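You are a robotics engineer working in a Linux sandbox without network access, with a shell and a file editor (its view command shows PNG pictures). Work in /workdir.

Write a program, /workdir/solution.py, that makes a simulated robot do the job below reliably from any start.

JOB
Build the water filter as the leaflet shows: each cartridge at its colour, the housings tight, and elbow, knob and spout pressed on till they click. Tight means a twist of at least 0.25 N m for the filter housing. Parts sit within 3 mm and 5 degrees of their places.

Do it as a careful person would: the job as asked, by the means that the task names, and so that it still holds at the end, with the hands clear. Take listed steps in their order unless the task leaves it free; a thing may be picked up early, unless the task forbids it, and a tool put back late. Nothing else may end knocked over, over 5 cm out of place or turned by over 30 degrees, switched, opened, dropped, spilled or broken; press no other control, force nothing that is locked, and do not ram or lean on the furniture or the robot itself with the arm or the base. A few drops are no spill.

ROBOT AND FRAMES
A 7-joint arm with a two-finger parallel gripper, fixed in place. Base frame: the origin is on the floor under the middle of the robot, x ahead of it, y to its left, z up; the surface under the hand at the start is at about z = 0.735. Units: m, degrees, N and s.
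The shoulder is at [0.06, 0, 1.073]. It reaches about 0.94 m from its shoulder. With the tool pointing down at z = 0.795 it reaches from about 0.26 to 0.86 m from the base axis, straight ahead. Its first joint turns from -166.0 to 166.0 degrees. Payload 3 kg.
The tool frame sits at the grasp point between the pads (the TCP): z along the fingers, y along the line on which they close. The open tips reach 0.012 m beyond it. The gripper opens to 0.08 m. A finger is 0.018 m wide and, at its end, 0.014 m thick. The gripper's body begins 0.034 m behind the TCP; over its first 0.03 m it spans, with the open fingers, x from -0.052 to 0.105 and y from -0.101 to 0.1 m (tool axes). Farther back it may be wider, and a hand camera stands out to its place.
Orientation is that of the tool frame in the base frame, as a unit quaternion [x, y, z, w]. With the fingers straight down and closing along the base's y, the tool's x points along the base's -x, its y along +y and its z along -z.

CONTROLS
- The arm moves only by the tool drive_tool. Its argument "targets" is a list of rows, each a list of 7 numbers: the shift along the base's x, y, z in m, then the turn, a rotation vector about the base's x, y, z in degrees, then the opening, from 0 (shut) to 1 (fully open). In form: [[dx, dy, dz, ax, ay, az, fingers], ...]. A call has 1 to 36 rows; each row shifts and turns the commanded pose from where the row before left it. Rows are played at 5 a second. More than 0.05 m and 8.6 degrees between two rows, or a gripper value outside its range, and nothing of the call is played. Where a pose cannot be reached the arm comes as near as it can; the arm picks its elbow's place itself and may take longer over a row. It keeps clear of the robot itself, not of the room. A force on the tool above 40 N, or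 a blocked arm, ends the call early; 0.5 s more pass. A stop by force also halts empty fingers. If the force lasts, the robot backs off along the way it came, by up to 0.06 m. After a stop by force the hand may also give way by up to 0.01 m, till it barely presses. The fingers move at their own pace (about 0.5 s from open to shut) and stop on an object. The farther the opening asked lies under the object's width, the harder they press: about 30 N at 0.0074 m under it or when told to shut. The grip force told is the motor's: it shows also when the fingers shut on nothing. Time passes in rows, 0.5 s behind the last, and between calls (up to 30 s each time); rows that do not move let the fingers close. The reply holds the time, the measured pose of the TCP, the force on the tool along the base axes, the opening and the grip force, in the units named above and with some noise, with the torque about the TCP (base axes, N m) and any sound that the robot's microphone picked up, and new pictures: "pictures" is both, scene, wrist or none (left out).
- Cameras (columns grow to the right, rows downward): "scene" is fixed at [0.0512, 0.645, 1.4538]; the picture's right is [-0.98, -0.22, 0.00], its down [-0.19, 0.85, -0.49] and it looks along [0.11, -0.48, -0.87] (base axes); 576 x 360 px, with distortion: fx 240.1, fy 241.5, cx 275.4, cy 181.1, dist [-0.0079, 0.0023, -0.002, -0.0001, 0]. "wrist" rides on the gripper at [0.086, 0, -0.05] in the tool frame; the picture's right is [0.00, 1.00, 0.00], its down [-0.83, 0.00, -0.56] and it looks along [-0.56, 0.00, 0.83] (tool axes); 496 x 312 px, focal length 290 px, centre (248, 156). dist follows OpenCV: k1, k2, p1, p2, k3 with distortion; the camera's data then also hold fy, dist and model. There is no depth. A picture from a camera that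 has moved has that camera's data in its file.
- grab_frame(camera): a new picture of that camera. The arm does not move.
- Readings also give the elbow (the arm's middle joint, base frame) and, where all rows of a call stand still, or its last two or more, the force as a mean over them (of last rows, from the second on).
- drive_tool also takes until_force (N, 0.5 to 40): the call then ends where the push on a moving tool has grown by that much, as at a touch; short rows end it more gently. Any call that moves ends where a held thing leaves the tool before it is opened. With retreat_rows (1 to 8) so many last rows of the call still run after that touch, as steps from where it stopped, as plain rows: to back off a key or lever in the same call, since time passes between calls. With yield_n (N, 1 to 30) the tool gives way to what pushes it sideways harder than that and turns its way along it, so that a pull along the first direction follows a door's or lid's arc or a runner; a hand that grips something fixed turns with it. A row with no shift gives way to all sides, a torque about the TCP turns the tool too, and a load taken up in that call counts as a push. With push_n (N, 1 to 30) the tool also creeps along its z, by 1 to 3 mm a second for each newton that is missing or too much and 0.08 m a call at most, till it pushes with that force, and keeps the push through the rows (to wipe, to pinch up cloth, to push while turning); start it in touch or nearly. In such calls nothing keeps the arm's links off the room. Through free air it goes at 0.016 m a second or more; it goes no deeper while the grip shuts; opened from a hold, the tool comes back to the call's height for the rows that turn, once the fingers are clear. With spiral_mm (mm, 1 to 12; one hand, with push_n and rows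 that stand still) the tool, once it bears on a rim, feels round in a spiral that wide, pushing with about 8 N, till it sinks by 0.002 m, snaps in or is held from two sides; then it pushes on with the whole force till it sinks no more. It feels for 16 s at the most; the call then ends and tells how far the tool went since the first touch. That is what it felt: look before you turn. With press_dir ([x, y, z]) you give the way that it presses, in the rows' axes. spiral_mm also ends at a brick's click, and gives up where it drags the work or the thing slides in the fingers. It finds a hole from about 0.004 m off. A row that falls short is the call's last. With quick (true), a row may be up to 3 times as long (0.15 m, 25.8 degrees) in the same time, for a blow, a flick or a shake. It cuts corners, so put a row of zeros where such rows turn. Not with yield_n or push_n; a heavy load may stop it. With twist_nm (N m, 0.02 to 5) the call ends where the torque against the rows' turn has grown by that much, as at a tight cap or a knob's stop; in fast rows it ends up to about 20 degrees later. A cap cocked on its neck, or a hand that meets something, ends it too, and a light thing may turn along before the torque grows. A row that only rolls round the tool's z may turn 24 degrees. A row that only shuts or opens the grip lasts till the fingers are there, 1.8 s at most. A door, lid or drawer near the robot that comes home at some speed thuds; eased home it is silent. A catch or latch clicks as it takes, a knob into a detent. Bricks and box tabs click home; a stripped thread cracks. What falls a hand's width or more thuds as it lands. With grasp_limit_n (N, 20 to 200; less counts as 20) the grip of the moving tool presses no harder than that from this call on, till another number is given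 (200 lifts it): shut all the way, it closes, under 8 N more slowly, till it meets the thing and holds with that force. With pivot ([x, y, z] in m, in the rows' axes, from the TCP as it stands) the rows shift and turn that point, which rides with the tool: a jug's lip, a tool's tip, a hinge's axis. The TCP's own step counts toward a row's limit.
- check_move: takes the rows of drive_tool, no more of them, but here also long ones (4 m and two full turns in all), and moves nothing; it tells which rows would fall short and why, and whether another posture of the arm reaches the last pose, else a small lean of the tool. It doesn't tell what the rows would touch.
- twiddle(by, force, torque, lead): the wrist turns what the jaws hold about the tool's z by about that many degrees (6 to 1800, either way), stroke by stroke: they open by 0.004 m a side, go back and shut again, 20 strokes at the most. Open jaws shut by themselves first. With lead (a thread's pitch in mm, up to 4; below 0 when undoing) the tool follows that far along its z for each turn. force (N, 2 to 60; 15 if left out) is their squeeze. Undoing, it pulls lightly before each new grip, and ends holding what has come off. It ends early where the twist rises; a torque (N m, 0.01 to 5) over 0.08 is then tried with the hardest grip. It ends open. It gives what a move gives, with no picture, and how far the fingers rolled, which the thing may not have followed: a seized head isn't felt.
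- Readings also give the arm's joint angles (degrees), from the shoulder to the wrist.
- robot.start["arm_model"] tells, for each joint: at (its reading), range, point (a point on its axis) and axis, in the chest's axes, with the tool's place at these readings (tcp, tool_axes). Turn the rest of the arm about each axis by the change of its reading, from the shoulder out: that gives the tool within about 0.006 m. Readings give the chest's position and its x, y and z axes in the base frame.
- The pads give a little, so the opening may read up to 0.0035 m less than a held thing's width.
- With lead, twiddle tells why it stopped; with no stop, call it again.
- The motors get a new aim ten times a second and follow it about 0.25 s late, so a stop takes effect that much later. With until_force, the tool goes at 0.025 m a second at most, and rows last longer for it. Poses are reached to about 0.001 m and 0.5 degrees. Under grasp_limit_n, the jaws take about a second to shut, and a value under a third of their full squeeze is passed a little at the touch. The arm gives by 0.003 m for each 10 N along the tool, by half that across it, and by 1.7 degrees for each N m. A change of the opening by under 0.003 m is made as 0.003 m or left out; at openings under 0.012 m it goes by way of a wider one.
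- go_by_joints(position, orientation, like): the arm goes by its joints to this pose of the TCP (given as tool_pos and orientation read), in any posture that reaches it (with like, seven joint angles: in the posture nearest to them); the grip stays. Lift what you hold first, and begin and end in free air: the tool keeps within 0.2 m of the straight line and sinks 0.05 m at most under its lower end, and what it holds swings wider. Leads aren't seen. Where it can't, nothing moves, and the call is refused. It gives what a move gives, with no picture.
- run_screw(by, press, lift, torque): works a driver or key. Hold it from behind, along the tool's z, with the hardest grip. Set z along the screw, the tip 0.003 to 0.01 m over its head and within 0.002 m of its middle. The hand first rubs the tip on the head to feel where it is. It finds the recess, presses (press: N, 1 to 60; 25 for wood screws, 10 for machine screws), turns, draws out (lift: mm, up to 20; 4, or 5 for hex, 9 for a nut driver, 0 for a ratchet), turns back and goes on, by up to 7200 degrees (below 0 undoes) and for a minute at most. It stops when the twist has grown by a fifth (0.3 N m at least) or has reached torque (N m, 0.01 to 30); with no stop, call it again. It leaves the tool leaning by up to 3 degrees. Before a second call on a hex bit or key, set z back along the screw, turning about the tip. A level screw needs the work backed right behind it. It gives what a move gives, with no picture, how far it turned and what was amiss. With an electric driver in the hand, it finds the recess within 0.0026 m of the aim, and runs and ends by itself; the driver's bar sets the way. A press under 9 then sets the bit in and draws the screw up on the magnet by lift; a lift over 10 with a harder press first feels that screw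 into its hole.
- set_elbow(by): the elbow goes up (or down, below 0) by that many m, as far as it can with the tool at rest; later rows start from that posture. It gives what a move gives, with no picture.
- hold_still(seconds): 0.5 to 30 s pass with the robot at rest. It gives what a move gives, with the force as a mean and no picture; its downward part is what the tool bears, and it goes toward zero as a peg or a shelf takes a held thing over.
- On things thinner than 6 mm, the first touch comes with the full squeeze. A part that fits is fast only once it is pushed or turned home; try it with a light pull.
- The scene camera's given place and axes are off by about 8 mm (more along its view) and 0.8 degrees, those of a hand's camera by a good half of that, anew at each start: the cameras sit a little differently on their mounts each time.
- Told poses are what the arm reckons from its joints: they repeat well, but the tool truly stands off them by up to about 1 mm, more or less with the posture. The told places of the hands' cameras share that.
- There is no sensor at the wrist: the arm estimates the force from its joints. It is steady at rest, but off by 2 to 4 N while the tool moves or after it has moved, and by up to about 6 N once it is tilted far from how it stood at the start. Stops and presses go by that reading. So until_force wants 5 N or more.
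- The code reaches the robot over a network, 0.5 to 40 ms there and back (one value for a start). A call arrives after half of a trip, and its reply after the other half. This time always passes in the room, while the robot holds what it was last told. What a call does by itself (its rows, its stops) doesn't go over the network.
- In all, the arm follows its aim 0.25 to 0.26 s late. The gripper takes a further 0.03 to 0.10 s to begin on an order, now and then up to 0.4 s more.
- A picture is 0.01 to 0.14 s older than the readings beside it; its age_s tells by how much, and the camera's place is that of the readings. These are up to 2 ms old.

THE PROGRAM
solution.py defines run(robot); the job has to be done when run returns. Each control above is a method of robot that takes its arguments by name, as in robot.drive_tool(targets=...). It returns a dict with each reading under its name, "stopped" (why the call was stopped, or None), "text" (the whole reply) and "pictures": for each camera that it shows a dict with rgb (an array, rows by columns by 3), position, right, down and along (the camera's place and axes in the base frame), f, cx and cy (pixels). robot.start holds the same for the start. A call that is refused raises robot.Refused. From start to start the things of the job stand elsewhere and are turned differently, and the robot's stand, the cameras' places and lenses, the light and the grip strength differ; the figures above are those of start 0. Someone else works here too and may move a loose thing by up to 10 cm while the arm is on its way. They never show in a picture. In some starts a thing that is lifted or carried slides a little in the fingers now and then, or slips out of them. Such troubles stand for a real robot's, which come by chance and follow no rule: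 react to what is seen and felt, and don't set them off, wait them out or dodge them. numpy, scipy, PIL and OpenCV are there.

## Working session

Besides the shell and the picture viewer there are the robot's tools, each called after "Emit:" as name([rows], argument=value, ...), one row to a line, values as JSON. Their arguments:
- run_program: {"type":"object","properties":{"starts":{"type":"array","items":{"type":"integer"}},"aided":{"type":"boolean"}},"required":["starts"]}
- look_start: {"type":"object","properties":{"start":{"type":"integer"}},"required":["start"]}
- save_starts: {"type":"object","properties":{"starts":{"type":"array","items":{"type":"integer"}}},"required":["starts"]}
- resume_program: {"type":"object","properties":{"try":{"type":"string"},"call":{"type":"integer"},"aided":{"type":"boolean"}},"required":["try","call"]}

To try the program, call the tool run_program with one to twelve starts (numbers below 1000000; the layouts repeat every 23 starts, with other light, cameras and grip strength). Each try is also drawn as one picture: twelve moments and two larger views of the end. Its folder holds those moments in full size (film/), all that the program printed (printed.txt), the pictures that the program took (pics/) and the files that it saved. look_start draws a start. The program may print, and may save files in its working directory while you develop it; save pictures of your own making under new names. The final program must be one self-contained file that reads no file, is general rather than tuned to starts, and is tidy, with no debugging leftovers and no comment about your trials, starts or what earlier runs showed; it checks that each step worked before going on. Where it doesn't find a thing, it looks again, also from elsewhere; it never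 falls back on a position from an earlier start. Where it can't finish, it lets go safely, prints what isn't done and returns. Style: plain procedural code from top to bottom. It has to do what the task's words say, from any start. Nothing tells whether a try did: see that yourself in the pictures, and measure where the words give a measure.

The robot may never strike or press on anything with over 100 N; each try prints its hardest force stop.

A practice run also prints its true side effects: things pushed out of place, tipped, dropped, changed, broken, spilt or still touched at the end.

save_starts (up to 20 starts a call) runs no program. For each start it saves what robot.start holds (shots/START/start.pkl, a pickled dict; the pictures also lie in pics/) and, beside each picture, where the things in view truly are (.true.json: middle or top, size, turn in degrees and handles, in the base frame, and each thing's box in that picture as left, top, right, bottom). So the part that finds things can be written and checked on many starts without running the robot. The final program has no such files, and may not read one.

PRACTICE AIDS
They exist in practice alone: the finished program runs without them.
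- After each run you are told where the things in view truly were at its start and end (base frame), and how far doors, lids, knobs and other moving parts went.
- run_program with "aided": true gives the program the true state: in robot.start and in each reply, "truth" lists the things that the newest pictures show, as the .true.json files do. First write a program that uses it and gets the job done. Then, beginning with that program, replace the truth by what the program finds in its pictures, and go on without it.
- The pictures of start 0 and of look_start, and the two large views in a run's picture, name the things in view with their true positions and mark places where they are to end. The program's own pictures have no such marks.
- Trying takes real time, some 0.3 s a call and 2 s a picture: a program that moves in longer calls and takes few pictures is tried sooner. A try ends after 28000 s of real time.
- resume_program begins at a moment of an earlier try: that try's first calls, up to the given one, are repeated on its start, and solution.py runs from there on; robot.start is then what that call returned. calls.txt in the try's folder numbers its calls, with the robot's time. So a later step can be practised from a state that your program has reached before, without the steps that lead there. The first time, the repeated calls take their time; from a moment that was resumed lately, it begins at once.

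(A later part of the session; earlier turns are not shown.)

```bash
cd /workdir && cat src/70_planning.py src/80_handling.py
```

```text
# ---------------------------------------------------------------------------- planning

KEYED = ('elbow', 'spout')
WALL = 7.5
HAND_ROOM = 120.0


def holds(places, yaws, tilts, width, backs=(0,), cost=0.0, steepest=-1, frame=np.eye(4)):
    """Ways to hold a part; those that lean no more than steepest will do for fitting it."""
    return [{'pose': shift(*place) @ frame @ turn(z=yaw) @ turn(y=tilt) @ DOWN @ shift(z=-back), 'width': width,
             'cost': cost + back / 10, 'final': abs(tilt) <= steepest}
            for place in places for yaw in yaws for tilt in tilts for back in backs]


def ways_to_hold(kind):
    near, far = range(-25, 26, 5), [tilt for tilt in range(-140, 141, 10) if abs(tilt) > 25]
    if kind == 'seal':
        return (holds([(0, 24.5, 3)], (0, 180), range(-40, 41, 5), WALL, (6, 8, 10), steepest=40) +
                holds([(0, 0, 3)], [0], range(-80, 81, 5), 55, (2, 5, 8, 10), steepest=40))
    if kind in CARTRIDGES:
        return (holds([(0, 0, 79)], [0], [*near, *far], 33.4, (0, 4), steepest=40) +
                holds([(0, 0, 64), (0, 0, 49), (0, 0, 18)], [0], far, 33.4, (0, 4), cost=0.2) +
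                holds([(0, 0, 88)], [0], [tilt for tilt in range(-145, 146, 5) if abs(tilt) > 35], 33.4, (4, 8), cost=3) +
                holds([(0, 0, 49)], [0], (-100, -90, -80, 80, 90, 100), 33.4, (7, 9), cost=4))
    if kind == 'housing':
        return (holds([(0, 0, 103)], [0], near, 52, steepest=25) +
                holds([(0, 0, 92), (0, 0, 33)], [0], far, 52, (0, 5), cost=0.6) +
                holds([(0, 0, 11)], [0], [tilt for tilt in far if abs(tilt) > 90], 57, (0, 5), cost=1) +
                holds([(0, 0, 75), (0, 0, 58)], [0], far, 52, (0, 5)))
    if kind == 'knob':
        return (holds([(0, 0, 14.5), (0, 0, 16.5)], [0], range(-40, 41, 5), 26.4, steepest=30) +
                holds([(0, 0, 4), (0, 0, 10), (0, 0, 16)], [0], far, 26.4, (0, 4), cost=1))
    if kind == 'elbow':
        yaws = [side + yaw for side in (0, 180) for yaw in range(-30, 31, 10)]
        tilts = [side * tilt for side in (-1, 1) for tilt in range(30, 127, 6)]
        lengthwise = [hold for skew in (-13, -7, 0, 7, 13) for hold in holds(
            [carry(turn(z=skew), (-5.5, 0, 23.6))], (skew - 90, skew + 90), tilts, 37.5, [6], cost=0.5 + abs(skew) / 50)]
        return (holds([(0, 0, 24.5)], yaws, range(-55, 56, 5), 26, steepest=55) + lengthwise +
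                holds([(0, 0, 5)], range(0, 360, 20), (-140, -130, 130, 140), 26, [4], cost=1) +
                holds([(0, 0, 15.5)], (0, 180), range(0, 360, 15), 31, [5], cost=0.5, frame=turn(x=90)))
    flat = [side * tilt for side in (-1, 1) for tilt in range(50, 131, 10)]
    return (holds([on_bend(70), on_bend(90)], (-90, 90), range(-35, 36, 5), 10, steepest=35) +
            holds([(0, 0, 55), (0, 0, 80), (0, 0, 105)], (0, 180), flat, 10, (6, 8, 10, 12), cost=3) +
            holds([(0, 0, 16)], (-20, 0, 20, 160, 180, 200), flat[::2], 25, (2, 5, 9), cost=3) +
            [hold for angle in (30, 70, 110, 150, 180)
             for hold in holds([on_bend(angle)], (0, 180), flat[::2], 10, (8, 10, 12), cost=4, frame=turn(x=angle))])


def grips_for(kind):
    """The ways to hold a part in which the hand doesn't foul it; one for fitting also has to show its foot."""
    grips, shape = [], SHAPES[kind]
    for grip in ways_to_hold(kind):
        pads = np.stack(grid((-9, -4, 0, 4, 9), np.array([-1, 1]) * (grip['width'] / 2 + 2), range(-20, 13, 4)), 1)
        palm, fingers = [gaps(carry(grip['pose'], points), shape).min() for points in (BODY_POINTS, pads)]
        camera = grip['pose'] @ CAMERA_MOUNT
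        foot = (shape[0]['half'][0] + 1) * unit(camera[:3, 3] * [1, 1, 0])
        shown = angle_between(foot - camera[:3, 3], camera[:3, 2]) < 25.5 and not hidden(camera[:3, 3], foot[None], shape, 0)[0]
        if palm > 4.5 and (fingers > 0.1 or grip['width'] == WALL):
            grips.append(dict(grip, final=grip['final'] and (shown or kind in (*KEYED, 'seal')),
                              cost=grip['cost'] + 2 * (kind == 'spout' and not shown)))
    return {key: np.array([grip[key] for grip in grips]) for key in grips[0]}


def raised(tools, distance):
    """Tool poses drawn back as nearly upward as the part between the fingers allows."""
    closing = tools[..., :3, 1]
    return shift(*(distance * unit(UP - closing[..., 2:] * closing)).T) @ tools


def on_peg(kind, pose):
    """Whether a part is the spout and stands up, as it does only on a peg."""
    return kind == 'spout' and pose[2, 2] > 0.9


def in_the_way(job, part):
    """What the hand has to miss when it grips a part; lying parts count as thinner, since they roll aside."""
    rolling = [thing for thing in things_but(job, part) if thing['kind'] in LENGTHS and abs(thing['pose'][2, 2]) < 0.3]
    thinner = [dict(solid, half=(solid['half'][0] - 2.5, solid['half'][1])) for solid in solids_of(rolling)]
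    return obstacles(job, part, *rolling) + thinner


def efforts(tools, widths, solids, lift):
    """How awkward it is to grip or let go at each tool pose and to rise from it; infinite where it can't be done."""
    shape, widths = tools.shape[:-2], np.broadcast_to(widths, tools.shape[:-2]).ravel()
    tools = tools.reshape(-1, 4, 4)
    tilt, slope = angle_between(tools[:, :3, 2], -UP), np.abs(tools[:, 2, 1])
    load = np.maximum(strain(tools), strain(shift(z=lift) @ tools))
    costs = np.full(len(tools), np.inf)
    for width in np.unique(widths):
        chosen = np.flatnonzero((widths == width) & (load < 0.95) & (tilt < 95) & (slope < 0.5))
        tips = np.vstack([finger_points(width + 7), finger_points(width)])
        if len(chosen):
            fingers = clearance(tools[chosen], solids, tips)
            chosen, fingers = chosen[fingers > 0.7], fingers[fingers > 0.7]
        if len(chosen):
            body = np.min([clearance(raised(tools[chosen], d), solids, BODY_POINTS) for d in (0, 35, 75)], 0)
            costs[chosen] = np.where(body > 3.5, 1.5 * ramp(body, 14, 3) + ramp(fingers, 5, 0), np.inf)
    costs += 2 * load ** 2 + (tilt / 60) ** 2 + 4 * slope + np.abs(posture(tools)['roll']) / 400
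    return costs.reshape(shape)


def repeats(part, tools, within=12):
    """A cost for each tool pose that has been tried on a part in vain."""
    flat = tools.reshape(-1, 4, 4)
    return sum(2.5 * (separation(flat, miss) < within).reshape(tools.shape[:-2]) for miss in part['misses'])


def alike_poses(kind, pose):
    """All the poses in which a part would look the same."""
    if kind in KEYED:
        return pose[None]
    if abs(pose[2, 2]) < 0.998:
        pose = pose @ turn(z=heading(pose[2, :3]))
    poses = pose @ SPINS
    return np.vstack([poses, poses @ shift(z=LENGTHS[kind]) @ turn(x=180)]) if kind in (*CARTRIDGES, 'seal') else poses


def free_spots(job, part):
    """Level, open places on the board or the table before it, the handiest first."""
    spots = carry(first_of(job, 'board')['pose'], np.stack(grid(np.arange(-400, 401, 40), np.arange(-290, 100, 30), [0]), 1))
    around = spots[:, None] + 65 * SPINS[::4, :3, 0]
    heights = ground_height(job, around.reshape(-1, 3)).reshape(len(spots), -1)
    spots[:, 2], around[..., 2] = heights[:, 0], heights
    masks = [view['free'] for view in job['survey']]
    wood = belief(job, job['survey'], masks, 'pine', around).min(1)
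    room = gaps(spots, solids_of(things_but(job, part, first_of(job, 'board'))))
    usable = (np.ptp(heights, axis=1) < 1) & (room > 70) & ((heights[:, 0] > TABLE) | (wood > 0.35))
    ways = [np.linalg.norm(spots - place, axis=1) for place in (middle_of(part), middle_of(job['base']))]
    costs = np.abs(np.hypot(*(spots - SHOULDER)[:, :2].T) - 520) - 2 * np.minimum(room, 170) + 0.25 * sum(ways)
    chosen = []
    for spot in spots[usable][np.argsort(costs[usable])]:
        if all(np.linalg.norm(spot - other) > 130 for other in chosen):
            chosen.append(spot)
    return chosen[:3]


def stops_for(job, part):
    """Lots of poses in which a part can be put down, the best lot first; alike poses share a row."""
    kind, beside = part['kind'], solids_of(things_but(job, part, first_of(job, 'board')))
    lots = [(first_of(job, 'stand')['pose'] @ shift(z=13) @ SPINS)[:, None]] if kind == 'spout' else []
    for spot in free_spots(job, part):
        ways = [shift(*spot) @ way for way in resting_ways(kind)]
        if kind == 'spout':
            lying = np.vstack(ways)[::3]
            lots += [lying[gaps(carry(lying, points_on(kind)), beside).min(1) > 15, None]]
        elif kind == 'elbow':
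            lots += [ways[0][::2, None], np.vstack(ways[1:3])[::3, None]]
        else:
            lots += [(ways[0] @ SPINS)[None]] + [way[::2, None] @ turn(z=[0, 180]) for way in ways[1:2] * (kind != 'seal')]
    return [lot for lot in lots if len(lot)]


def with_leans(kind, stops):
    """Adds to each row of stops the leaning poses from which a squat part, once let go, falls into that stop."""
    if kind not in ('knob', 'elbow'):
        return stops
    angles = np.array([-1, 1]) * (30 if kind == 'knob' and stops[0, 0, 2, 2] > 0.9 else 16)
    middle = shift(z=LENGTHS[kind] / 2)
    leans = middle @ (turn(y=angles) if kind == 'knob' else turn(x=angles)) @ inverse(middle)
    ground = carry(stops[0, 0], points_on(kind))[:, 2].min()
    return np.hstack([stops, *[shift(z=ground) @ on_ground(kind, stops @ lean) for lean in leans]])


def plan_move(job, part, seat, lift):
    """The best way to bring a part to its seat, or else to a stop from which it can be taken further; or None.

    A free seal would be squashed by a grip across it, so it is first taken by its wall and hung round its post.
    """
    kind, solids = part['kind'], in_the_way(job, part)
    grips, poses, seats = grips_for(kind), alike_poses(kind, part['pose']), alike_poses(kind, seat)[:len(SPINS)]
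    tools, widths, final = poses[:, None] @ grips['pose'], grips['width'], grips['final']
    picking = efforts(tools, widths, solids, 40) + grips['cost'] + repeats(part, tools)
    hung = kind == 'seal' and np.linalg.norm((middle_of(part) - seat[:3, 3])[:2]) < 21
    if kind == 'seal':
        final = final & ((widths == WALL) != hung)
        seats = seats if hung else seats @ shift(0, 10, 11)
    if not np.isfinite(picking).any():
        return None
    placing = np.full((len(seats), len(final)), np.inf)
    placing[:, final] = efforts(seats[:, None] @ grips['pose'][final], widths[final], solids, lift)
    ahead, goals, direct, tables = placing.min(0), seats[placing.argmin(0)], final & (widths != WALL), []
    for stops in [] if hung else stops_for(job, part):
        if (picking + ahead).min() < 6 + 5 * len(tables):
            break
        releases = with_leans(kind, stops)
        table = efforts(releases[:, :, None] @ grips['pose'], widths, solids, 40)
        if on_peg(kind, stops[0, 0]):
            table[..., ~final & (np.abs(grips['pose'][:, 1, 3]) > 1)] = np.inf
        tables.append((releases, stops.shape[1], table))
        for releases, settled, table in tables * 3:
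            onward = (table[:, :settled] + grips['cost'] + ahead).min((1, 2), keepdims=True)
            through = (table + onward + 2 + (np.arange(table.shape[1]) >= settled)[:, None]).reshape(-1, len(final))
            better = through.min(0) < ahead
            ahead[better], direct[better] = through.min(0)[better], False
            goals[better] = releases.reshape(-1, 4, 4)[through.argmin(0)[better]]
    spin, index = np.unravel_index(np.argmin(picking + ahead), picking.shape)
    plan = {'cost': picking[spin, index] + ahead[index], 'part': part, 'pose': poses[spin], 'tool': tools[spin, index],
            'width': widths[index], 'goal': goals[index], 'direct': direct[index], 'rough': False}
    return plan if np.isfinite(plan['cost']) else None


def plan_fetch(job, part):
    """A plan to take a hemmed-in part to a free place, in whatever way the fingers fit round it; or None."""
    middle, low = middle_of(part), heights_of(part)[0]
    spots = [spot for spot in free_spots(job, part) if np.linalg.norm(spot - middle) > 70]
    yaws, tilts, backs = grid(np.arange(0, 360, 10), np.arange(-45, 46, 15), (0, 6, 10))
    spans = (carry(part['pose'], points_on(part['kind'])) - middle) @ turn(z=yaws)[:, :3, 1].T
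    tools = shift(*middle) @ turn(z=yaws) @ shift(y=(spans.min(0) + spans.max(0)) / 2) @ turn(y=tilts) @ DOWN @ shift(z=-backs)
    widths, solids = 2 * np.ceil(np.ptp(spans, axis=0) / 2), in_the_way(job, part)
    costs = efforts(tools, widths, solids, 40) + widths / 10 + backs / 10 + repeats(part, tools)
    fitting = np.flatnonzero(np.isfinite(costs) & (widths < 68) & (gaps(carry(tools, BODY_POINTS), solids_of([part])).min(1) > 4))
    if not len(fitting) or not spots:
        return None
    moves = np.vstack([shift(*spot) @ SPINS[::4] @ shift(*-middle[:2], -low) for spot in spots[:2]])
    costs = costs[fitting] + efforts(moves[:, None] @ tools[fitting], widths[fitting], solids, 40)
    move, index = np.unravel_index(np.argmin(costs), costs.shape)
    plan = {'cost': costs[move, index], 'part': part, 'pose': part['pose'], 'tool': tools[fitting[index]],
            'width': widths[fitting[index]], 'goal': moves[move] @ part['pose'], 'direct': False, 'rough': True}
    return plan if np.isfinite(plan['cost']) else None


def nozzle_room(poses, seat):
    """How far the nozzle of a spout is from the axis of a seat."""
    return np.linalg.norm((carry(poses, NOZZLE) - seat[:3, 3])[..., :2], axis=-1)


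def plan_swivel(job, spout, seat):
    """A plan to turn the spout on its stand till its nozzle leaves the hand room over a seat; or None."""
    grips, peg, angles = grips_for('spout'), shift(*spout['pose'][:3, 3]), np.arange(-120, 121)
    poses = peg @ turn(z=angles) @ inverse(peg) @ spout['pose']
    tools = poses[::10, None] @ grips['pose']
    costs = efforts(tools, grips['width'], in_the_way(job, spout), 40) + repeats(spout, tools)
    rooms, plans = nozzle_room(poses, seat), []
    for last in 10 * np.flatnonzero(rooms[::10] > HAND_ROOM + 10):
        way = np.linspace(len(angles) // 2, last, len(angles)).astype(int)
        totals = costs[np.unique(way // 10)].max(0) + grips['cost'] + abs(angles[last]) / 100 - min(rooms[last], 160) / 30
        path = poses[way] @ grips['pose'][np.argmin(totals)]
        plans.append({'cost': totals.min(), 'part': spout, 'pose': spout['pose'], 'tool': path[0], 'path': path,
                      'width': grips['width'][0], 'rough': False})
    return min((plan for plan in plans if np.isfinite(plan['cost'])), key=lambda plan: plan['cost'], default=None)


def plan_push(job, part):
    """Two tool poses between which the shut fingers can push a hemmed-in part towards more room; or None."""
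    body = carry(part['pose'], points_on(part['kind']))
    low, top = heights_of(part)
    beside = solids_of(things_but(job, part, first_of(job, 'board')))
    yaws, tilts = grid((0, 90, 180, 270), (-40, -20, 0, 20, 40))
    starts, ends, costs = [], [], []
    for spin in SPINS[::2]:
        way = spin[:3, 0]
        for level, length in zip(*grid((low - 1, (low + top) / 2, top - 10), (40, 80))):
            rooms = gaps(body + np.linspace(0, length, 6)[:, None, None] * way, beside).min(1)
            touched = body[body[:, 2] > level]
            middle = touched.mean(0)
            reaches = np.linalg.norm(middle + np.outer((0, length), way) - SHOULDER, axis=1)
            if rooms.min() > min(rooms[0], 0) - 1 and reaches[1] < max(reaches[0] - 10, 850):
                tips = middle + way * (((touched - middle) @ way).min() - 20) + UP * (level - middle[2])
                tools = shift(*tips) @ spin @ turn(z=yaws) @ turn(y=tilts) @ DOWN @ shift(z=-12)
                starts += list(tools)
                ends += list(shift(*way * (length + 10)) @ tools)
                costs += [length / 40 - min(rooms[-1], 45) / 8] * len(tools)
    if not costs:
        return None
    starts, ends = np.array(starts), np.array(ends)
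    middles = shift(*((ends - starts)[:, :3, 3] / 2).T) @ starts
    costs = costs + efforts(np.array([starts, middles, ends]), 0, obstacles(job, part), 40).max(0) + repeats(part, starts, 40)
    best = np.argmin(costs)
    return (starts[best], ends[best]) if np.isfinite(costs[best]) else None


# ---------------------------------------------------------------------------- handling parts

TOUCH = 7.0
PEEK = 10.0


def opening_for(job, part, tool, width):
    """The widest opening around a part that the things next to it leave room for."""
    solids, plays = in_the_way(job, part), (22, 16, 11, 7)
    rooms = [clearance(tool[None], solids, finger_points(width + play))[0] for play in plays]
    return width + next(play for play, room in zip(plays, rooms) if room >= min(rooms[-1] - 0.5, 7))


def standoff(job, part, tool):
    """How far the tool has to be raised for the fingers to pass well over a part."""
    return max(heights_of(part)[1] - carry(tool, finger_points(job['opening']))[:, 2].min(), 0) + 18


def still_there(job, part):
    """Checks in a new picture, if the part is in view, that it hasn't been moved since it was last found."""
    view, others, seen = take_picture(job), dict(job, things=things_but(job, part)), dict(part)
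    if len(visible_outline(part, obstacles(job, part), view, camera_of(job, view))[0]) < 20:
        print('   still_there: not in view')  # DEBUG
        return True
    edges = fit(others, [view], [seen], [0.7, 0.7, 0.01, 0.01, 0.01, 0.01], (7, 5, 3, 2))[0]
    print('   still_there', round(edges, 2), round(rate(others, [view], seen), 2), middle_of(seen) - middle_of(part))  # DEBUG
    plain = edges > (0.4 if part['kind'] == 'spout' else 0.55) and rate(others, [view], seen) > 0.08
    confirmed = any(np.linalg.norm(middle_of(part) - place) < 4 for place in part['doubts'])
    part['doubts'] = [middle_of(part)]
    return confirmed or plain and np.linalg.norm(middle_of(seen) - middle_of(part)) < 3.5


def let_go(job):
    """Opens the fingers and draws the hand up from the part."""
    part, dropped = job['held'], lost_hold(job)
    job['held'] = None
    if dropped:
        print('!! dropped', part['kind'], SPY.n)  # DEBUG
        place = middle_of(part)
        part['pose'] = shift(*place[:2], ground_height(job, place[None])[0])
    set_opening(job, opening_for(job, part, job['aim'], job['width']))
    move_straight(job, raised(job['aim'], standoff(job, part, job['aim'])), pace=12)


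def threaded(job):
    """Whether the hand grips across a seal that has stayed round, as it does round a post."""
    return job['held']['kind'] == 'seal' and job['reply']['gripper_width'] > 0.045


def take_hold(job, plan):
    """Grips a part as planned; tells whether it is then between the fingers."""
    part, tool, width = plan['part'], plan['tool'], plan['width']
    set_opening(job, opening_for(job, part, tool, width))
    above = raised(tool, standoff(job, part, tool))
    if travel(job, above) and not still_there(job, part):
        return False
    part['misses'].append(tool)
    if separation(tool_pose(job), above) > 5:
        print('!! pick_up: not reached', part['kind'], SPY.n)  # DEBUG
        return False
    move_straight(job, tool, pace=4, until_force=TOUCH)
    short = carry(inverse(tool_pose(job)), tool[:3, 3])
    if np.linalg.norm(short) > 3.2:
        print('!! pick_up: touched early', part['kind'], SPY.n, short, job['reply']['contact_force'])  # DEBUG
        move_straight(job, above, pace=12)
        return False
    set_opening(job, width + 1)
    reached = shut(job)
    print('   gripped', round(reached, 1), job['reply']['gripper_force'])  # DEBUG
    job.update(held=part, grip=shift(short[0], 0, short[2]) @ inverse(tool) @ plan['pose'],
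               width=width, gripped=max(reached, WALL))
    yielding = plan['rough'] or part['kind'] == 'seal' and width > WALL and reached < 29
    if not (width / 5 if yielding else max(width - 5, width / 2)) < reached < width + 4:
        print('!! pick_up: bad grip', part['kind'], SPY.n, reached)  # DEBUG
        let_go(job)
    return bool(job['held'])


def pick_up(job, plan):
    """Grips a part as planned and lifts it; tells whether it is then held."""
    if not take_hold(job, plan):
        return False
    lift = (plan['pose'][:3, 2] if on_peg(plan['part']['kind'], plan['pose']) else UP) * (8 if threaded(job) else 32)
    if move_straight(job, shift(*lift) @ job['aim'], 8, until_force=9) or lost_hold(job):
        print('!! pick_up: not lifted', plan['part']['kind'], SPY.n, job['reply']['stopped'])  # DEBUG
        if not lost_hold(job):
            move_straight(job, plan['tool'], pace=4, until_force=TOUCH)
        let_go(job)
        return False
    plan['part'].update(misses=[], fast=False)
    return True


def swivel_spout(job, seat):
    """Turns the spout on its stand, if its nozzle is where the hand has to go to reach a seat."""
    spout = first_of(job, 'spout')
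    for _ in range(3):
        crowding = nozzle_room(spout['pose'], seat) < HAND_ROOM and locate(job, spout) and on_peg('spout', spout['pose'])
        plan = plan_swivel(job, spout, seat) if crowding else None
        if plan is None:
            break
        print('   swivel', SPY.n, nozzle_room(spout['pose'], seat).round(), _err(spout))  # DEBUG
        if take_hold(job, plan):
            drive(job, steps_along(plan['path'], 4), until_force=9)
            print('   swivelled', job['reply']['stopped'], job['reply']['contact_force'])  # DEBUG
            let_go(job)
            locate(job, spout)
            print('   swivel done', SPY.n, nozzle_room(spout['pose'], seat).round(), _err(spout))  # DEBUG
    spout['misses'] = []


def push_free(job, part):
    """Pushes a part that can't be gripped where it is to a place with more room; tells whether there is such a push."""
    push = plan_push(job, part)
    if push is None:
        return False
    start, end = push
    print('!! push', part['kind'], SPY.n, start[:3, 3], end[:3, 3])  # DEBUG
    part['misses'].append(start)
    set_opening(job, 0)
    if travel(job, raised(start, standoff(job, part, start))):
        if not move_straight(job, start, pace=4, until_force=TOUCH):
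            move_straight(job, end, pace=4, until_force=TOUCH)
            part['pose'] = shift(*(job['aim'] - start)[:3, 3]) @ part['pose']
        rise(job, 60)
    set_opening(job, 80)
    return True


def measure_grip(job, views):
    """Takes from pictures how the held part really sits between the fingers; it may have slid or swung."""
    part, tool = job['held'], views[-1]['tool']
    views, supple = [dict(view, tool=tool) for view in views], part['kind'] == 'seal'
    part['pose'] = before = tool @ job['grip']
    edges = edge_merit(job, views, part)

    def merit(poses):
        colours = likeness(job, views, [view['free'] for view in views], part, poses, 2)
        sunk = np.maximum(before[2, 3] - poses[:, 2, 3], 0)
        change = np.minimum((0.004 if supple else 0.012) * separation(shift(z=sunk) @ poses, before), 0.25)
        return edges(poses) + 0.5 * colours - 0.003 * sunk - change
    sink, swing = grid(np.arange(0, 25, 1.5), np.arange(-60, 61, 3))
    poses = shift(z=-sink) @ tool @ turn(y=swing) @ job['grip']
    slid = dict(part, pose=poses[np.argmax(merit(poses))])
    polish(slid, merit, [2.5, 0.2, 2.5, 2 * supple, 5 if supple else 2, 0], tool, 300)
    gain = np.diff(merit(np.array([before, slid['pose']])))[0]
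    leeway = [1.5, 0.3, 1.5, 2, 4, 0.1] if supple else [0.4, 0.15, 0.6, 0.2, 0.4, 0.2]
    found = [fit(job, views, [option], leeway, (2.5, 2, 1.5), [tool])[0] for option in (part, slid)]
    if gain > (0.3 if part['kind'] in ('knob', 'elbow') else 0.06) and found[1] > found[0]:
        part['pose'] = slid['pose']
    print('   measure_grip', np.round(found, 2), 'gain', round(gain, 2), *step_between(inverse(tool) @ before, inverse(tool) @ part['pose']), _held_err(job, views))  # DEBUG
    job['grip'] = inverse(tool) @ part['pose']


def tool_for(job, pose, height=0.0):
    """The tool pose that holds the part at a height over a pose."""
    return shift(z=height) @ pose @ inverse(job['grip'])


def lower(job, goal, height, force=TOUCH, pace=2.0):
    """Lowers the held part towards a height over a pose till it touches; tells the height that it got to."""
    move_straight(job, tool_for(job, goal, height), pace=pace, until_force=force)
    print('   lower', round(job['held']['pose'][2, 3] - goal[2, 3], 1), job['held']['pose'][:2, 3] - goal[:2, 3], job['reply']['contact_force'], (job['reply']['stopped'] or '')[:150])  # DEBUG
    return job['held']['pose'][2, 3] - goal[2, 3]


def sink_and_look(job, goal, height):
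    """Lowers the held part to a height over a pose; gives two pictures of it, before different backgrounds."""
    views, touched = [], False
    for level in (height + PEEK, height):
        if not touched and job['held']['pose'][2, 3] - goal[2, 3] > level + 2:
            touched = lower(job, goal, level, pace=5) > level + 3
        views.append(take_picture(job))
    return views


def reachable(job, tool):
    """Whether the hand, as it grips now, can take up a pose."""
    points = np.vstack([BODY_POINTS, finger_points(job['width'])])
    return strain(tool) < 1.1 and clearance(tool[None], obstacles(job), points)[0] > -1
```

```bash
cd /workdir && cat src/85_fitting.py src/90_run.py src/dev.py
```

```text
# ---------------------------------------------------------------------------- fitting parts to the base

SEAT_HEIGHTS = {'seal': SLAB, 'housing': 40.0, 'elbow': SLAB, 'knob': SLAB, 'spout': SLAB, **dict.fromkeys(CARTRIDGES, BOSS_TOP)}
# Heights of a part's foot over its seat: where it is checked on the way down, where it has entered, where it is let go.
WAYS_DOWN = {'seal': ((23,), 13.5, 12), 'housing': ((124, 22), 16, 7.5), 'elbow': ((23,), 9.5, 0),
             'knob': ((20,), 7, 0), 'spout': ((28,), 13, 0), **dict.fromkeys(CARTRIDGES, ((34,), 11, 0))}
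SNAPPING = ('elbow', 'knob', 'spout')
FEELERS = [(0, 0), (1.4, 0), (-1.4, 0), (0, 1.4), (0, -1.4), (2.8, 0), (-2.8, 0), (1.5, 1.8), (-1.5, -1.8), (1.5, -1.8),
           (-1.5, 1.8), (4.2, 0), (-4.2, 0)]
THREAD_PITCH, THREAD_ANGLE, TIGHT = 3.0, 1080.0, 0.4


def base_seen(job, views):
    """The base's pose as pictures show it; None if they don't show it about where it was thought to be."""
    seen, others = dict(job['base']), dict(job, things=things_but(job, job['base']))
    edges = fit(others, views, [seen], [1, 1, 0.2, 0.01, 0.01, 0.3], (5, 3, 2, 1.5))[0]
    print('   base_seen', round(edges, 2), *step_between(job['base']['pose'], seen['pose']))  # DEBUG
    return seen['pose'] if edges > 0.35 and separation(seen['pose'], job['base']['pose']) < 4 else None


def base_in_place(job, views):
    """Checks, past the held part, that the base hasn't been moved; finds it again if it has."""
    if base_seen(job, [past_held(job, view) for view in views]) is None:
        print('!! base not seen', job['held']['kind'], SPY.n)  # DEBUG
        locate(job, job['base'])
        return False
    return True


def centre_on_stub(job, view, goal):
    """A pose on the base, shifted to where a close picture shows the stub that it is meant for."""
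    pieces = [dict(piece, edges='sides foot top') for piece in SHAPES['base'][1:]
              if np.linalg.norm((job['base']['pose'] @ piece['pose'] - goal)[:2, 3]) < 10]
    stub = dict(job['base'], shape=pieces[:1])
    edges = fit(dict(job, things=[]), [view], [stub], [1, 1, 0.01, 0.01, 0.01, 0.01], (5, 3, 2, 1.5))[0]
    print('   stub', round(edges, 2), step_between(job['base']['pose'], stub['pose'])[0])  # DEBUG
    return stub['pose'] @ inverse(job['base']['pose']) @ goal if edges > 0.45 else goal


def line_up(job, seat, wary):
    """Brings the held part to just over its seat, checking the grip and the base; gives the pose to aim at, or None."""
    part, kind = job['held'], job['held']['kind']
    heights, _, release = WAYS_DOWN[kind]
    goals = alike_poses(kind, job['base']['pose'] @ seat)[:len(SPINS)]
    costs = efforts(tool_for(job, goals, release), job['width'], obstacles(job), heights[0] - release)
    goal = goals[np.argmin(costs + threaded(job) * separation(goals, part['pose']) / 60)]
    if threaded(job):
        move_straight(job, tool_for(job, goal, heights[0]), pace=3)
    elif not reachable(job, tool_for(job, goal, release)) or not travel(job, tool_for(job, goal, heights[0] + PEEK)):
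        print('!! line_up: not got there', kind, SPY.n)  # DEBUG
        return None
    for height in heights:
        views = sink_and_look(job, goal, height)
        if lost_hold(job):
            return None
        measure_grip(job, views)
        if wary and height == heights[0] and not base_in_place(job, views):
            return None
        if kind in SNAPPING:
            goal = centre_on_stub(job, past_held(job, views[-1]), goal)
        if not reachable(job, tool_for(job, goal, release)):
            print('!! line_up: not reachable after measuring', kind, SPY.n)  # DEBUG
            return None
        if part['pose'][2, 3] - goal[2, 3] < height - 4:
            rise(job, height - (part['pose'] - goal)[2, 3])
        move_straight(job, tool_for(job, goal, height), pace=5)
    return goal


def over_rim(job, goal):
    """Lowers a seal a little way over its boss, and looks that it has stayed level, as it does if it clears the rim."""
    stopped_at = lower(job, goal, 13.5)
    measure_grip(job, [take_picture(job)])
    return stopped_at < 15.5 and angle_between(job['held']['pose'][:3, 2], goal[:3, 2]) < 4


def feel_in(job, goal):
    """Lowers the held part onto its stub, feeling around if it lands on the rim; gives the pose that took it, or None."""
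    part, kind = job['held'], job['held']['kind']
    heights, entered, release = WAYS_DOWN[kind]
    across, stubby = turn(z=heading(job['aim'][:3, 1]) - 90), kind in ('knob', 'elbow')
    for number, offset in enumerate(FEELERS[::5 if stubby else 1]):
        trial = shift(*carry(across, (*offset, 0))) @ goal
        if number:
            rise(job, max(heights[-1] - 2 - (part['pose'] - goal)[2, 3], 4))
            move_straight(job, tool_for(job, trial, heights[-1] - 2))
        if kind != 'seal' or over_rim(job, trial):
            if lower(job, trial, release - 25) >= entered and stubby and not lost_hold(job):
                pause(job, 3, push_n=9, spiral_mm=4, press_dir=[0, 0, -1])
                job['aim'], trial = tool_pose(job), shift(*(part['pose'] - trial)[:2, 3]) @ trial
                print('!! spiral', kind, SPY.n, (part['pose'] - goal)[:3, 3])  # DEBUG
            if (part['pose'] - goal)[2, 3] < entered and not lost_hold(job):
                return trial
        if lost_hold(job):
            break
    return None


def put_down(job, goal):
    """Sets the held part down at a free place and lets go of it; tells whether that worked."""
    kind = job['held']['kind']
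    height = {'seal': 20, 'spout': 30}.get(kind, 35)
    if not travel(job, tool_for(job, goal, height + PEEK)):
        return False
    views = sink_and_look(job, goal, height)
    if (kind != 'seal' or job['width'] == WALL) and not lost_hold(job):
        measure_grip(job, views)
    if lost_hold(job) or goal[2, 3] > BOARD + SLAB and not base_in_place(job, views):
        return False
    if not reachable(job, tool_for(job, goal)):
        return False
    touched = move_straight(job, tool_for(job, goal, height), pace=4, until_force=TOUCH)
    if on_peg(kind, goal):
        landed = not touched and feel_in(job, goal) is not None
    else:
        if not touched and lower(job, goal, 8, pace=5) < 10:
            lower(job, goal, -30)
        landed = bool(job['reply']['stopped']) and not lost_hold(job)
    if landed:
        let_go(job)
    return landed


def put_aside(job):
    """Frees the hand: sets the held part down at a free place, or else right below where it is."""
    part = job['held']
    for stops in [] if threaded(job) else stops_for(job, part):
        goals = stops.reshape(-1, 4, 4)
        costs = efforts(goals @ inverse(job['grip']), job['width'], obstacles(job), 35)
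        if lost_hold(job) or np.isfinite(costs.min()) and put_down(job, goals[np.argmin(costs)]):
            break
    if job['held'] and not lost_hold(job):
        move_straight(job, shift(z=TABLE - heights_of(part)[0] - 5) @ job['aim'], pace=3, until_force=TOUCH)
    if job['held']:
        let_go(job)


def press_home(job, goal):
    """Presses the held part down till it clicks."""
    for force in (22, 30, 36):
        if 'snap' not in job['sounds'] and not lost_hold(job):
            lower(job, goal, -16, force, pace=1.0)
    job['held']['fast'] = 'snap' in job['sounds']
    return job['held']['fast']


def insert(job, seat):
    """Puts the held part on its seat, and presses it on if it has to click; tells whether that worked."""
    for attempt in range(3):
        job['sounds'] = ''
        goal = line_up(job, seat, attempt == 0)
        goal = goal if goal is None else feel_in(job, goal)
        if goal is not None and (job['held']['kind'] not in SNAPPING or press_home(job, goal)):
            return True
        print('!! insert failed', job['held']['kind'], SPY.n)  # DEBUG
        if lost_hold(job) or rise(job, 4 if threaded(job) else 25, until_force=15):
            break
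    return False


def plan_stroke(job, housing, axis):
    """The grip and the angles, from first to last, of the longest stroke with which a housing can be turned."""
    angles, tilts = np.arange(0, -720, -5), np.arange(-24, 25, 4)
    grips = shift(z=103) @ turn(y=tilts) @ DOWN
    costs = efforts((axis @ turn(z=angles[:72]))[:, None] @ grips, 56, obstacles(job, housing), 10)
    strokes = []
    for grip, tilt, column in zip(grips, tilts, np.tile(costs, (2, 1)).T):
        for first in range(72):
            count = min(np.argmax(np.r_[column[first:], np.inf] > 2.6), 29)
            rolls = posture(axis @ turn(z=angles[first:first + max(count, 1)]) @ grip)['roll']
            if count > 4 and np.abs(np.diff(rolls)).max() < 30:
                strokes.append((5 * count - 2 * abs(tilt) - 20 * column[first:first + count].mean(), grip,
                                angles[first], angles[first + count - 1]))
    return max(strokes, key=lambda stroke: stroke[0])[1:] if strokes else None


def screw(job, angle, pace):
    """Turns the hand clockwise down the thread till the twist rises; tells how far it turned."""
    before, count = job['aim'], int(np.ceil(angle / pace))
    drive(job, [(-UP * angle / count * THREAD_PITCH / 360, -UP * angle / count)] * count, twist_nm=TIGHT)
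    return -step_between(before, job['aim'])[1][2]


def screw_tight(job, housing, seat):
    """Screws a housing down stroke by stroke, till two grips in a row meet the twist; tells whether it got tight."""
    axis = job['base']['pose'] @ seat
    stroke = plan_stroke(job, housing, axis)
    if stroke is None:
        return False
    grip, first, last = stroke
    print('   stroke', first, last, grip[:3, 2])  # DEBUG
    start, turned, stops = axis @ turn(z=first) @ grip, 0.0, 0
    set_opening(job, 64)
    if not travel(job, shift(z=55) @ start):
        return False
    blocked = move_straight(job, shift(z=THREAD_ANGLE * THREAD_PITCH / 360) @ start, pace=5, until_force=TOUCH)
    while not blocked and stops < 2 and turned < THREAD_ANGLE + 720 and abs(shut(job) - 52) < 4:
        quick = 0 if stops else np.clip(THREAD_ANGLE - 25 - turned, 0, first - last)
        done = screw(job, quick, 7) if quick else 0
        if not (quick and job['reply']['stopped']) and quick < first - last:
            done += screw(job, first - last - quick, 1.5 if turned < THREAD_ANGLE + 60 else 2.5)
        turned += done
        met = 'torque' in (job['reply']['stopped'] or '')
        stops = met * (1 + stops * (done < 15))
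        print('   turned', round(turned), job['reply']['torque'], job['reply']['contact_force'], (job['reply']['stopped'] or '')[:60])  # DEBUG
        set_opening(job, 64)
        trust_readings(job, 0.2)
        if stops < 2:
            blocked = move_straight(job, shift(z=max(THREAD_ANGLE - turned, 0) * THREAD_PITCH / 360) @ start)
    set_opening(job, 64)
    rise(job, 50)
    housing['fast'] = stops == 2
    return housing['fast']


def sits_on(part, place, highest=3.0):
    """Whether a part stands at a place, square and turned the right way, and no higher over it than highest."""
    pose = min(alike_poses(part['kind'], part['pose']), key=lambda pose: np.abs(pose - place).sum())
    x, y, z = carry(inverse(place), pose[:3, 3])
    askew = [angle_between(pose[:3, axis], place[:3, axis]) for axis in ((0, 2) if part['kind'] in KEYED else (2,))]
    return np.hypot(x, y) < 2.8 and -6 < z < highest and max(askew) < 4.5


def inspect(job, part, seat):
    """Looks whether a part sits well on its seat, and leaves it with the pose in which it is seen."""
    kind, base = part['kind'], job['base']
    part['pose'] = base['pose'] @ seat
    views = observe(job, part, 300 if LENGTHS[kind] > 50 else 220, 2, carry(part['pose'], UP * min(LENGTHS[kind] / 2, 60)))
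    seen = base_seen(job, views)
    seen = base['pose'] if seen is None else seen
    base['pose'] = shift(*0.4 * (seen - base['pose'])[:2, 3]) @ base['pose']
    place, starts = seen @ seat, list(shift(z=[0, 6, 12]))
    if kind == 'seal':
        starts += list(shift(z=11) @ SPINS[::6] @ turn(y=20))
    options, others = [dict(part, pose=place @ start) for start in starts], dict(job, things=things_but(job, part))
    scores = np.array([fit(others, views, [option], [0.7, 0.7, 3, 1.5, 1.5, 4], (6, 4, 3, 2, 1.5), [place])[0] for option in options])
    best = np.argmax(scores - 0.04 * (np.arange(len(scores)) > 0))
    part['pose'] = options[best]['pose']
    print('   inspect', scores, round(rate(job, views, part), 2), *step_between(place, part['pose']))  # DEBUG
    return scores[best] > 0.5 and rate(job, views, part) > (0.25 if kind == 'seal' else 0.03) and sits_on(part, place)


def join_base(job, part, seat):
    """From now on a fitted part counts as a piece of the base."""
    firm = part['kind'] in ('housing', 'knob', 'elbow')
    pieces = [dict(piece, pose=seat @ piece['pose'], edges=piece['edges'] * firm) for piece in part['shape']]
    job['base']['shape'] = job['base']['shape'] + pieces
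    job['things'] = things_but(job, part)


# ---------------------------------------------------------------------------- the job

STEPS = ([('seal', x, 0) for x in BOSSES], [(kind, x, 0) for kind, x in zip(CARTRIDGES, BOSSES)],
         [('housing', x, 0) for x in BOSSES], [('elbow', -157, 0)], [('knob', 157, -27)], [('spout', 157, 24)])


def seat_of(task):
    kind, x, y = task
    return shift(x, y, SEAT_HEIGHTS[kind])


def plan_task(job, task, part):
    heights, _, release = WAYS_DOWN[task[0]]
    return plan_move(job, part, job['base']['pose'] @ seat_of(task) @ shift(z=release), heights[0] - release)


def task_for(job, tasks, part):
    """The first of the tasks for a part's kind, unless the part already stands over the seat of another."""
    place = carry(inverse(job['base']['pose']), middle_of(part))[:2]
    return min((task for task in tasks if task[0] == part['kind']), key=lambda task: np.hypot(*(place - task[1:])) > 19)


def easiest(job, tasks):
    """Of the loose parts for some tasks, the one that is easiest to fit now."""
    def trouble(part):
        task = task_for(job, tasks, part)
        plan, way = plan_task(job, task, part), carry(job['base']['pose'], (*task[1:], 0)) - middle_of(part)
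        return (plan['cost'] if plan else 100) + np.linalg.norm(way) / 100 + 50 * part['failures']
    return min((thing for thing in job['things'] if any(thing['kind'] == task[0] for task in tasks)), key=trouble)


def bring(job, plan, seat):
    """Carries out a plan, which leaves the hand empty; tells whether it went as planned."""
    done = pick_up(job, plan) and (insert(job, seat) if plan['direct'] else put_down(job, plan['goal']))
    if job['held']:
        (let_go if done else put_aside)(job)
    return done


def install(job, tasks, part):
    """Finds a part, takes it to a seat by way of any stops that it needs, and checks it there; gives the task done."""
    kind, smooth = part['kind'], True
    if kind != 'spout':
        swivel_spout(job, job['base']['pose'] @ seat_of(task_for(job, tasks, part)))
    for _ in range(8):
        if not smooth:
            locate(job, job['base'])
        if not locate(job, part):
            break
        task = task_for(job, tasks, part)
        seat = seat_of(task)
        if sits_on(part, job['base']['pose'] @ seat) and (part['fast'] or kind not in (*SNAPPING, 'housing')):
            return task
        if kind != 'housing' or not sits_on(part, job['base']['pose'] @ seat, 12):
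            plan = plan_task(job, task, part)
            if plan is None or len(part['misses']) % 3 == 2:
                plan = plan_fetch(job, part) or plan
            show_plan(job, task, part, plan)  # DEBUG
            if plan is None and not push_free(job, part):
                break
            smooth = plan is not None and bring(job, plan, seat)
            if not smooth or not plan['direct']:
                continue
        firm = kind != 'housing' or screw_tight(job, part, seat)
        smooth = inspect(job, part, seat) and firm
        if smooth:
            return task
        print('!! not well', kind, SPY.n, firm)  # DEBUG
    return None


def build(job):
    """Does the steps in their order, and strikes each task off when it is done."""
    if not survey(job):
        return
    for tasks in job['steps']:
        failures = 0
        while tasks and failures < 4:
            part = easiest(job, tasks)
            task = install(job, tasks, part)
            if task:
                join_base(job, part, seat_of(task))
                tasks.remove(task)
            else:
                part['failures'] += 1
                failures += 1
        if tasks:
            return


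def run(robot):
    job = {'robot': robot, 'reply': robot.start, 'opening': 80.0, 'held': None, 'sounds': '', 'mount': CAMERA_MOUNT,
           'things': [], 'steps': [list(step) for step in STEPS]}
    job['aim'] = home = tool_pose(job)
    try:
        build(job)
    except robot.Refused as refusal:
        print('The robot refused a move:', refusal)
        if job['held']:
            put_aside(job)
    set_opening(job, 80)
    if not travel(job, home):
        rise(job, 120, until_force=15)
    left = [task[0] for tasks in job['steps'] for task in tasks]
    print('Not done: ' + ', '.join(left) if left else 'The water filter is built.')
# ---- development hook
import pickle as _pickle, traceback as _tb, time as _time
_run = run
np.set_printoptions(precision=2, suppress=True, linewidth=200)
class _Spy:
    def __init__(s, robot):
        s._r = robot; s.start = robot.start; s.Refused = robot.Refused; s.log = []; s.n = 0; s.sabotage = False; s.stream = open('log.pkl', 'wb'); s.truth = {}; s.last = robot.start; s.trace = open('trace.txt', 'w', buffering=1)
    def __getattr__(s, name):
        def call(**kw):
            if s.sabotage and name == 'drive_tool' and len(kw['targets']) > 3:
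                s.sabotage = False; rows = [list(r) for r in kw['targets']]; k = int(_RNG.integers(2, len(rows)))
                rows = rows[:k + 1]; rows[-1][6] = min(s.last['gripper_width'] / 0.08 + 0.15, 1)
                r = s._r.drive_tool(targets=rows); heard = r.get('heard')
                r = dict(s._r.drive_tool(targets=[[0] * 7])); s.n += 1
                r['stopped'] = f'FORCED in row {k}: the held thing left the tool; the commanded pose is now the measured one'; r['heard'] = heard
            else:
                r = getattr(s._r, name)(**kw)
            s.n += 1
            if 'tool_pos' in r: s.last = r
            if 'tool_pos' in r:
                rows = np.array(kw.get('targets', np.zeros((0, 7)))); tot = rows.sum(0)
                s.trace.write(f"{s.n} {len(rows)}r d{np.round(tot[:3]*1000,1)} a{np.round(tot[3:6],1)} o{rows[-1,6]*80 if len(rows) else 0:.0f} { {k:v for k,v in kw.items() if k!='targets'} or ''} -> p{np.round(np.array(r['tool_pos'])*1000,1)} q{np.round(r['joint angles']).astype(int)} f{r['contact_force']} w{r['gripper_width']*1000:.1f} g{r['gripper_force']} {(r['stopped'] or '')[:70]} {r.get('heard') or ''}\n")
            if r.get('stopped') and 'until_force' not in kw and 'twist_nm' not in kw: print(f'   [call {s.n} {name} stopped: {r["stopped"][:200]}]', s.last['tool_pos'], s.last['joint angles'])
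            if r.get('heard'): print(f'   [call {s.n} heard {r["heard"]}]')
            if r.get('pictures'):
                s.log.append(dict(call=s.n, t=s.last['t'], tool_pos=s.last['tool_pos'], orientation=s.last['orientation'], joints=s.last['joint angles'], width=s.last['gripper_width'], pictures=r['pictures'], truth=r.get('truth', [])))
                _pickle.dump(s.log[-1], s.stream); s.stream.flush(); s.log[-1]['pictures'] = None
            return r
        return call
def run(robot):
    global SPY
    SPY = _Spy(robot); t0 = _time.process_time()
    import contextlib
    with open('out.txt', 'w', buffering=1) as f, contextlib.redirect_stdout(f):
        try: _run(SPY) if not globals().get('RESUME') else _resume(SPY)
        except Exception: print('CRASH', _tb.format_exc())
    text = open('out.txt').read(); marks = [' '.join(l[3:].split())[:48] for l in text.splitlines() if l.startswith('!!')]
    print(len(marks), '' if DROPS else '; '.join(marks[:12]), text[text.index('CRASH'):][-700:] if 'CRASH' in text else text.splitlines()[-1])
    print('cpu', round(_time.process_time() - t0), 'calls', SPY.n, 'pictures', len(SPY.log), 't', SPY.last['t'], 'MB', __import__('resource').getrusage(0).ru_maxrss // 1000, 'forced', _FORCED)
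_KIND={'filter base':'base','housing seal':'seal','sediment cartridge':'sediment','carbon cartridge':'carbon','mineral cartridge':'mineral','filter housing':'housing','spout':'spout','tap knob':'knob','inlet elbow':'elbow','seal rest':'rest','walnut pastry board':'board','spout stand':'stand'}
_MID={'base':(0,0,36),'seal':(0,0,3),'sediment':(0,0,49),'carbon':(0,0,49),'mineral':(0,0,49),'housing':(0,0,61),'spout':(0,-31,85.5),'knob':(0,0,9.5),'elbow':(-5.5,0,16)}
def _err(th):
    T=[t for l in SPY.log[-3:] for t in l['truth'] if _KIND.get(t['name'])==th['kind']]
    if not T: return ''
    c=carry(th['pose'],_MID[th['kind']]); t=min(T[::-1],key=lambda t:np.linalg.norm(np.array(t['centre'])*1000-c))
    return f"err {c-np.array(t['centre'])*1000} yaw {wrap(heading(th['pose'][:3,0])-t['yaw']):.1f} tilt {angle_between(th['pose'][:3,2],UP):.0f}/{t['tilt']}"
def show_plan(job, task, part, plan):
    s=f"[{SPY.n} p{len(SPY.log)}] {task} at {middle_of(part).round()} up{part['pose'][2,2]:.2f} {_err(part)} "
    if plan:
        g=inverse(plan['pose'])@plan['tool']
        s+='ROUGH '*plan['rough']+f"w{plan['width']:.0f} cost {plan['cost']:.1f} tilt {np.degrees(np.arctan2(g[2,0],-g[2,2])):.0f} h {g[2,3]:.0f} yaw {heading(g[:3,1])-90:.0f} "+('direct' if plan['direct'] else f"stop {plan['goal'][:3,3].round()} up {plan['goal'][2,2]:.2f}")
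    print(s if plan else s+'NO PLAN')
    _pickle.dump({k:v for k,v in job.items() if k not in ('robot','reply','survey')},open(f'job{SPY.n}.pkl','wb'))
_HELD = []
def _held_err(job, views):
    part, tool = job['held'], views[-1]['tool']
    T = [t for t in SPY.log[-1]['truth'] if _KIND.get(t['name']) == part['kind'] and np.linalg.norm(np.array(t['centre']) * 1000 - tool[:3, 3]) < 110]
    _HELD.append(dict(kind=part['kind'], grip=job['grip'], n=len(views), pic=len(SPY.log) - 1, call=SPY.n)); _pickle.dump(_HELD, open('held.pkl', 'wb'))
    if not T: return ''
    c = carry(part['pose'], _MID[part['kind']]); t = min(T, key=lambda t: np.linalg.norm(np.array(t['centre']) * 1000 - c))
    return f"ERR {(c - np.array(t['centre']) * 1000).round(1)} tilt {angle_between(part['pose'][:3, 2], UP):.0f}/{t['tilt']}"
def _resume(robot):
    global survey
    folder, call = RESUME; SPY.n = call
    state = _pickle.load(open(f'{folder}/job{call}.pkl', 'rb'))
    views = [read_picture(dict(l, gripper_width=l['width'])) for l in _readlog(state.get('source', folder) + '/log.pkl')[:12]]
    def survey(job):
        job.update(state, survey=views, source=state.get('source', folder)); return True
    _run(robot)

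def _readlog(path):
    out = []
    with open(path, 'rb') as f:
        while True:
            try: x = _pickle.load(f)
            except Exception: return out
            out += x if isinstance(x, list) else [x]
DROPS, _FORCED, _RNG, _travel, _build = {}, {}, np.random.default_rng(), travel, build
def travel(job, goal):
    if job['held']:
        kind = job['held']['kind']; kind = 'cartridge' if kind in CARTRIDGES else kind
        chance, most = DROPS.get(kind, (0, 0))
        if _FORCED.get(kind, 0) < most and _RNG.random() < chance and separation(job['aim'], goal) > 70:
            SPY.sabotage = True; _FORCED[kind] = _FORCED.get(kind, 0) + 1
    done = _travel(job, goal); SPY.sabotage = False
    return done
def build(job):
    _build(job)
    while DROPS and 'base' in job and any(job['steps']):
        k = next(k for k, t in enumerate(job['steps']) if t); print('!! GIVEN UP', job['steps'][k], SPY.n); job.setdefault('given_up', []).extend(job['steps'][k]); job['steps'][k] = []
        global survey
        survey = lambda job: True
        _build(job)
    job['steps'].append(job.get('given_up', []))
```

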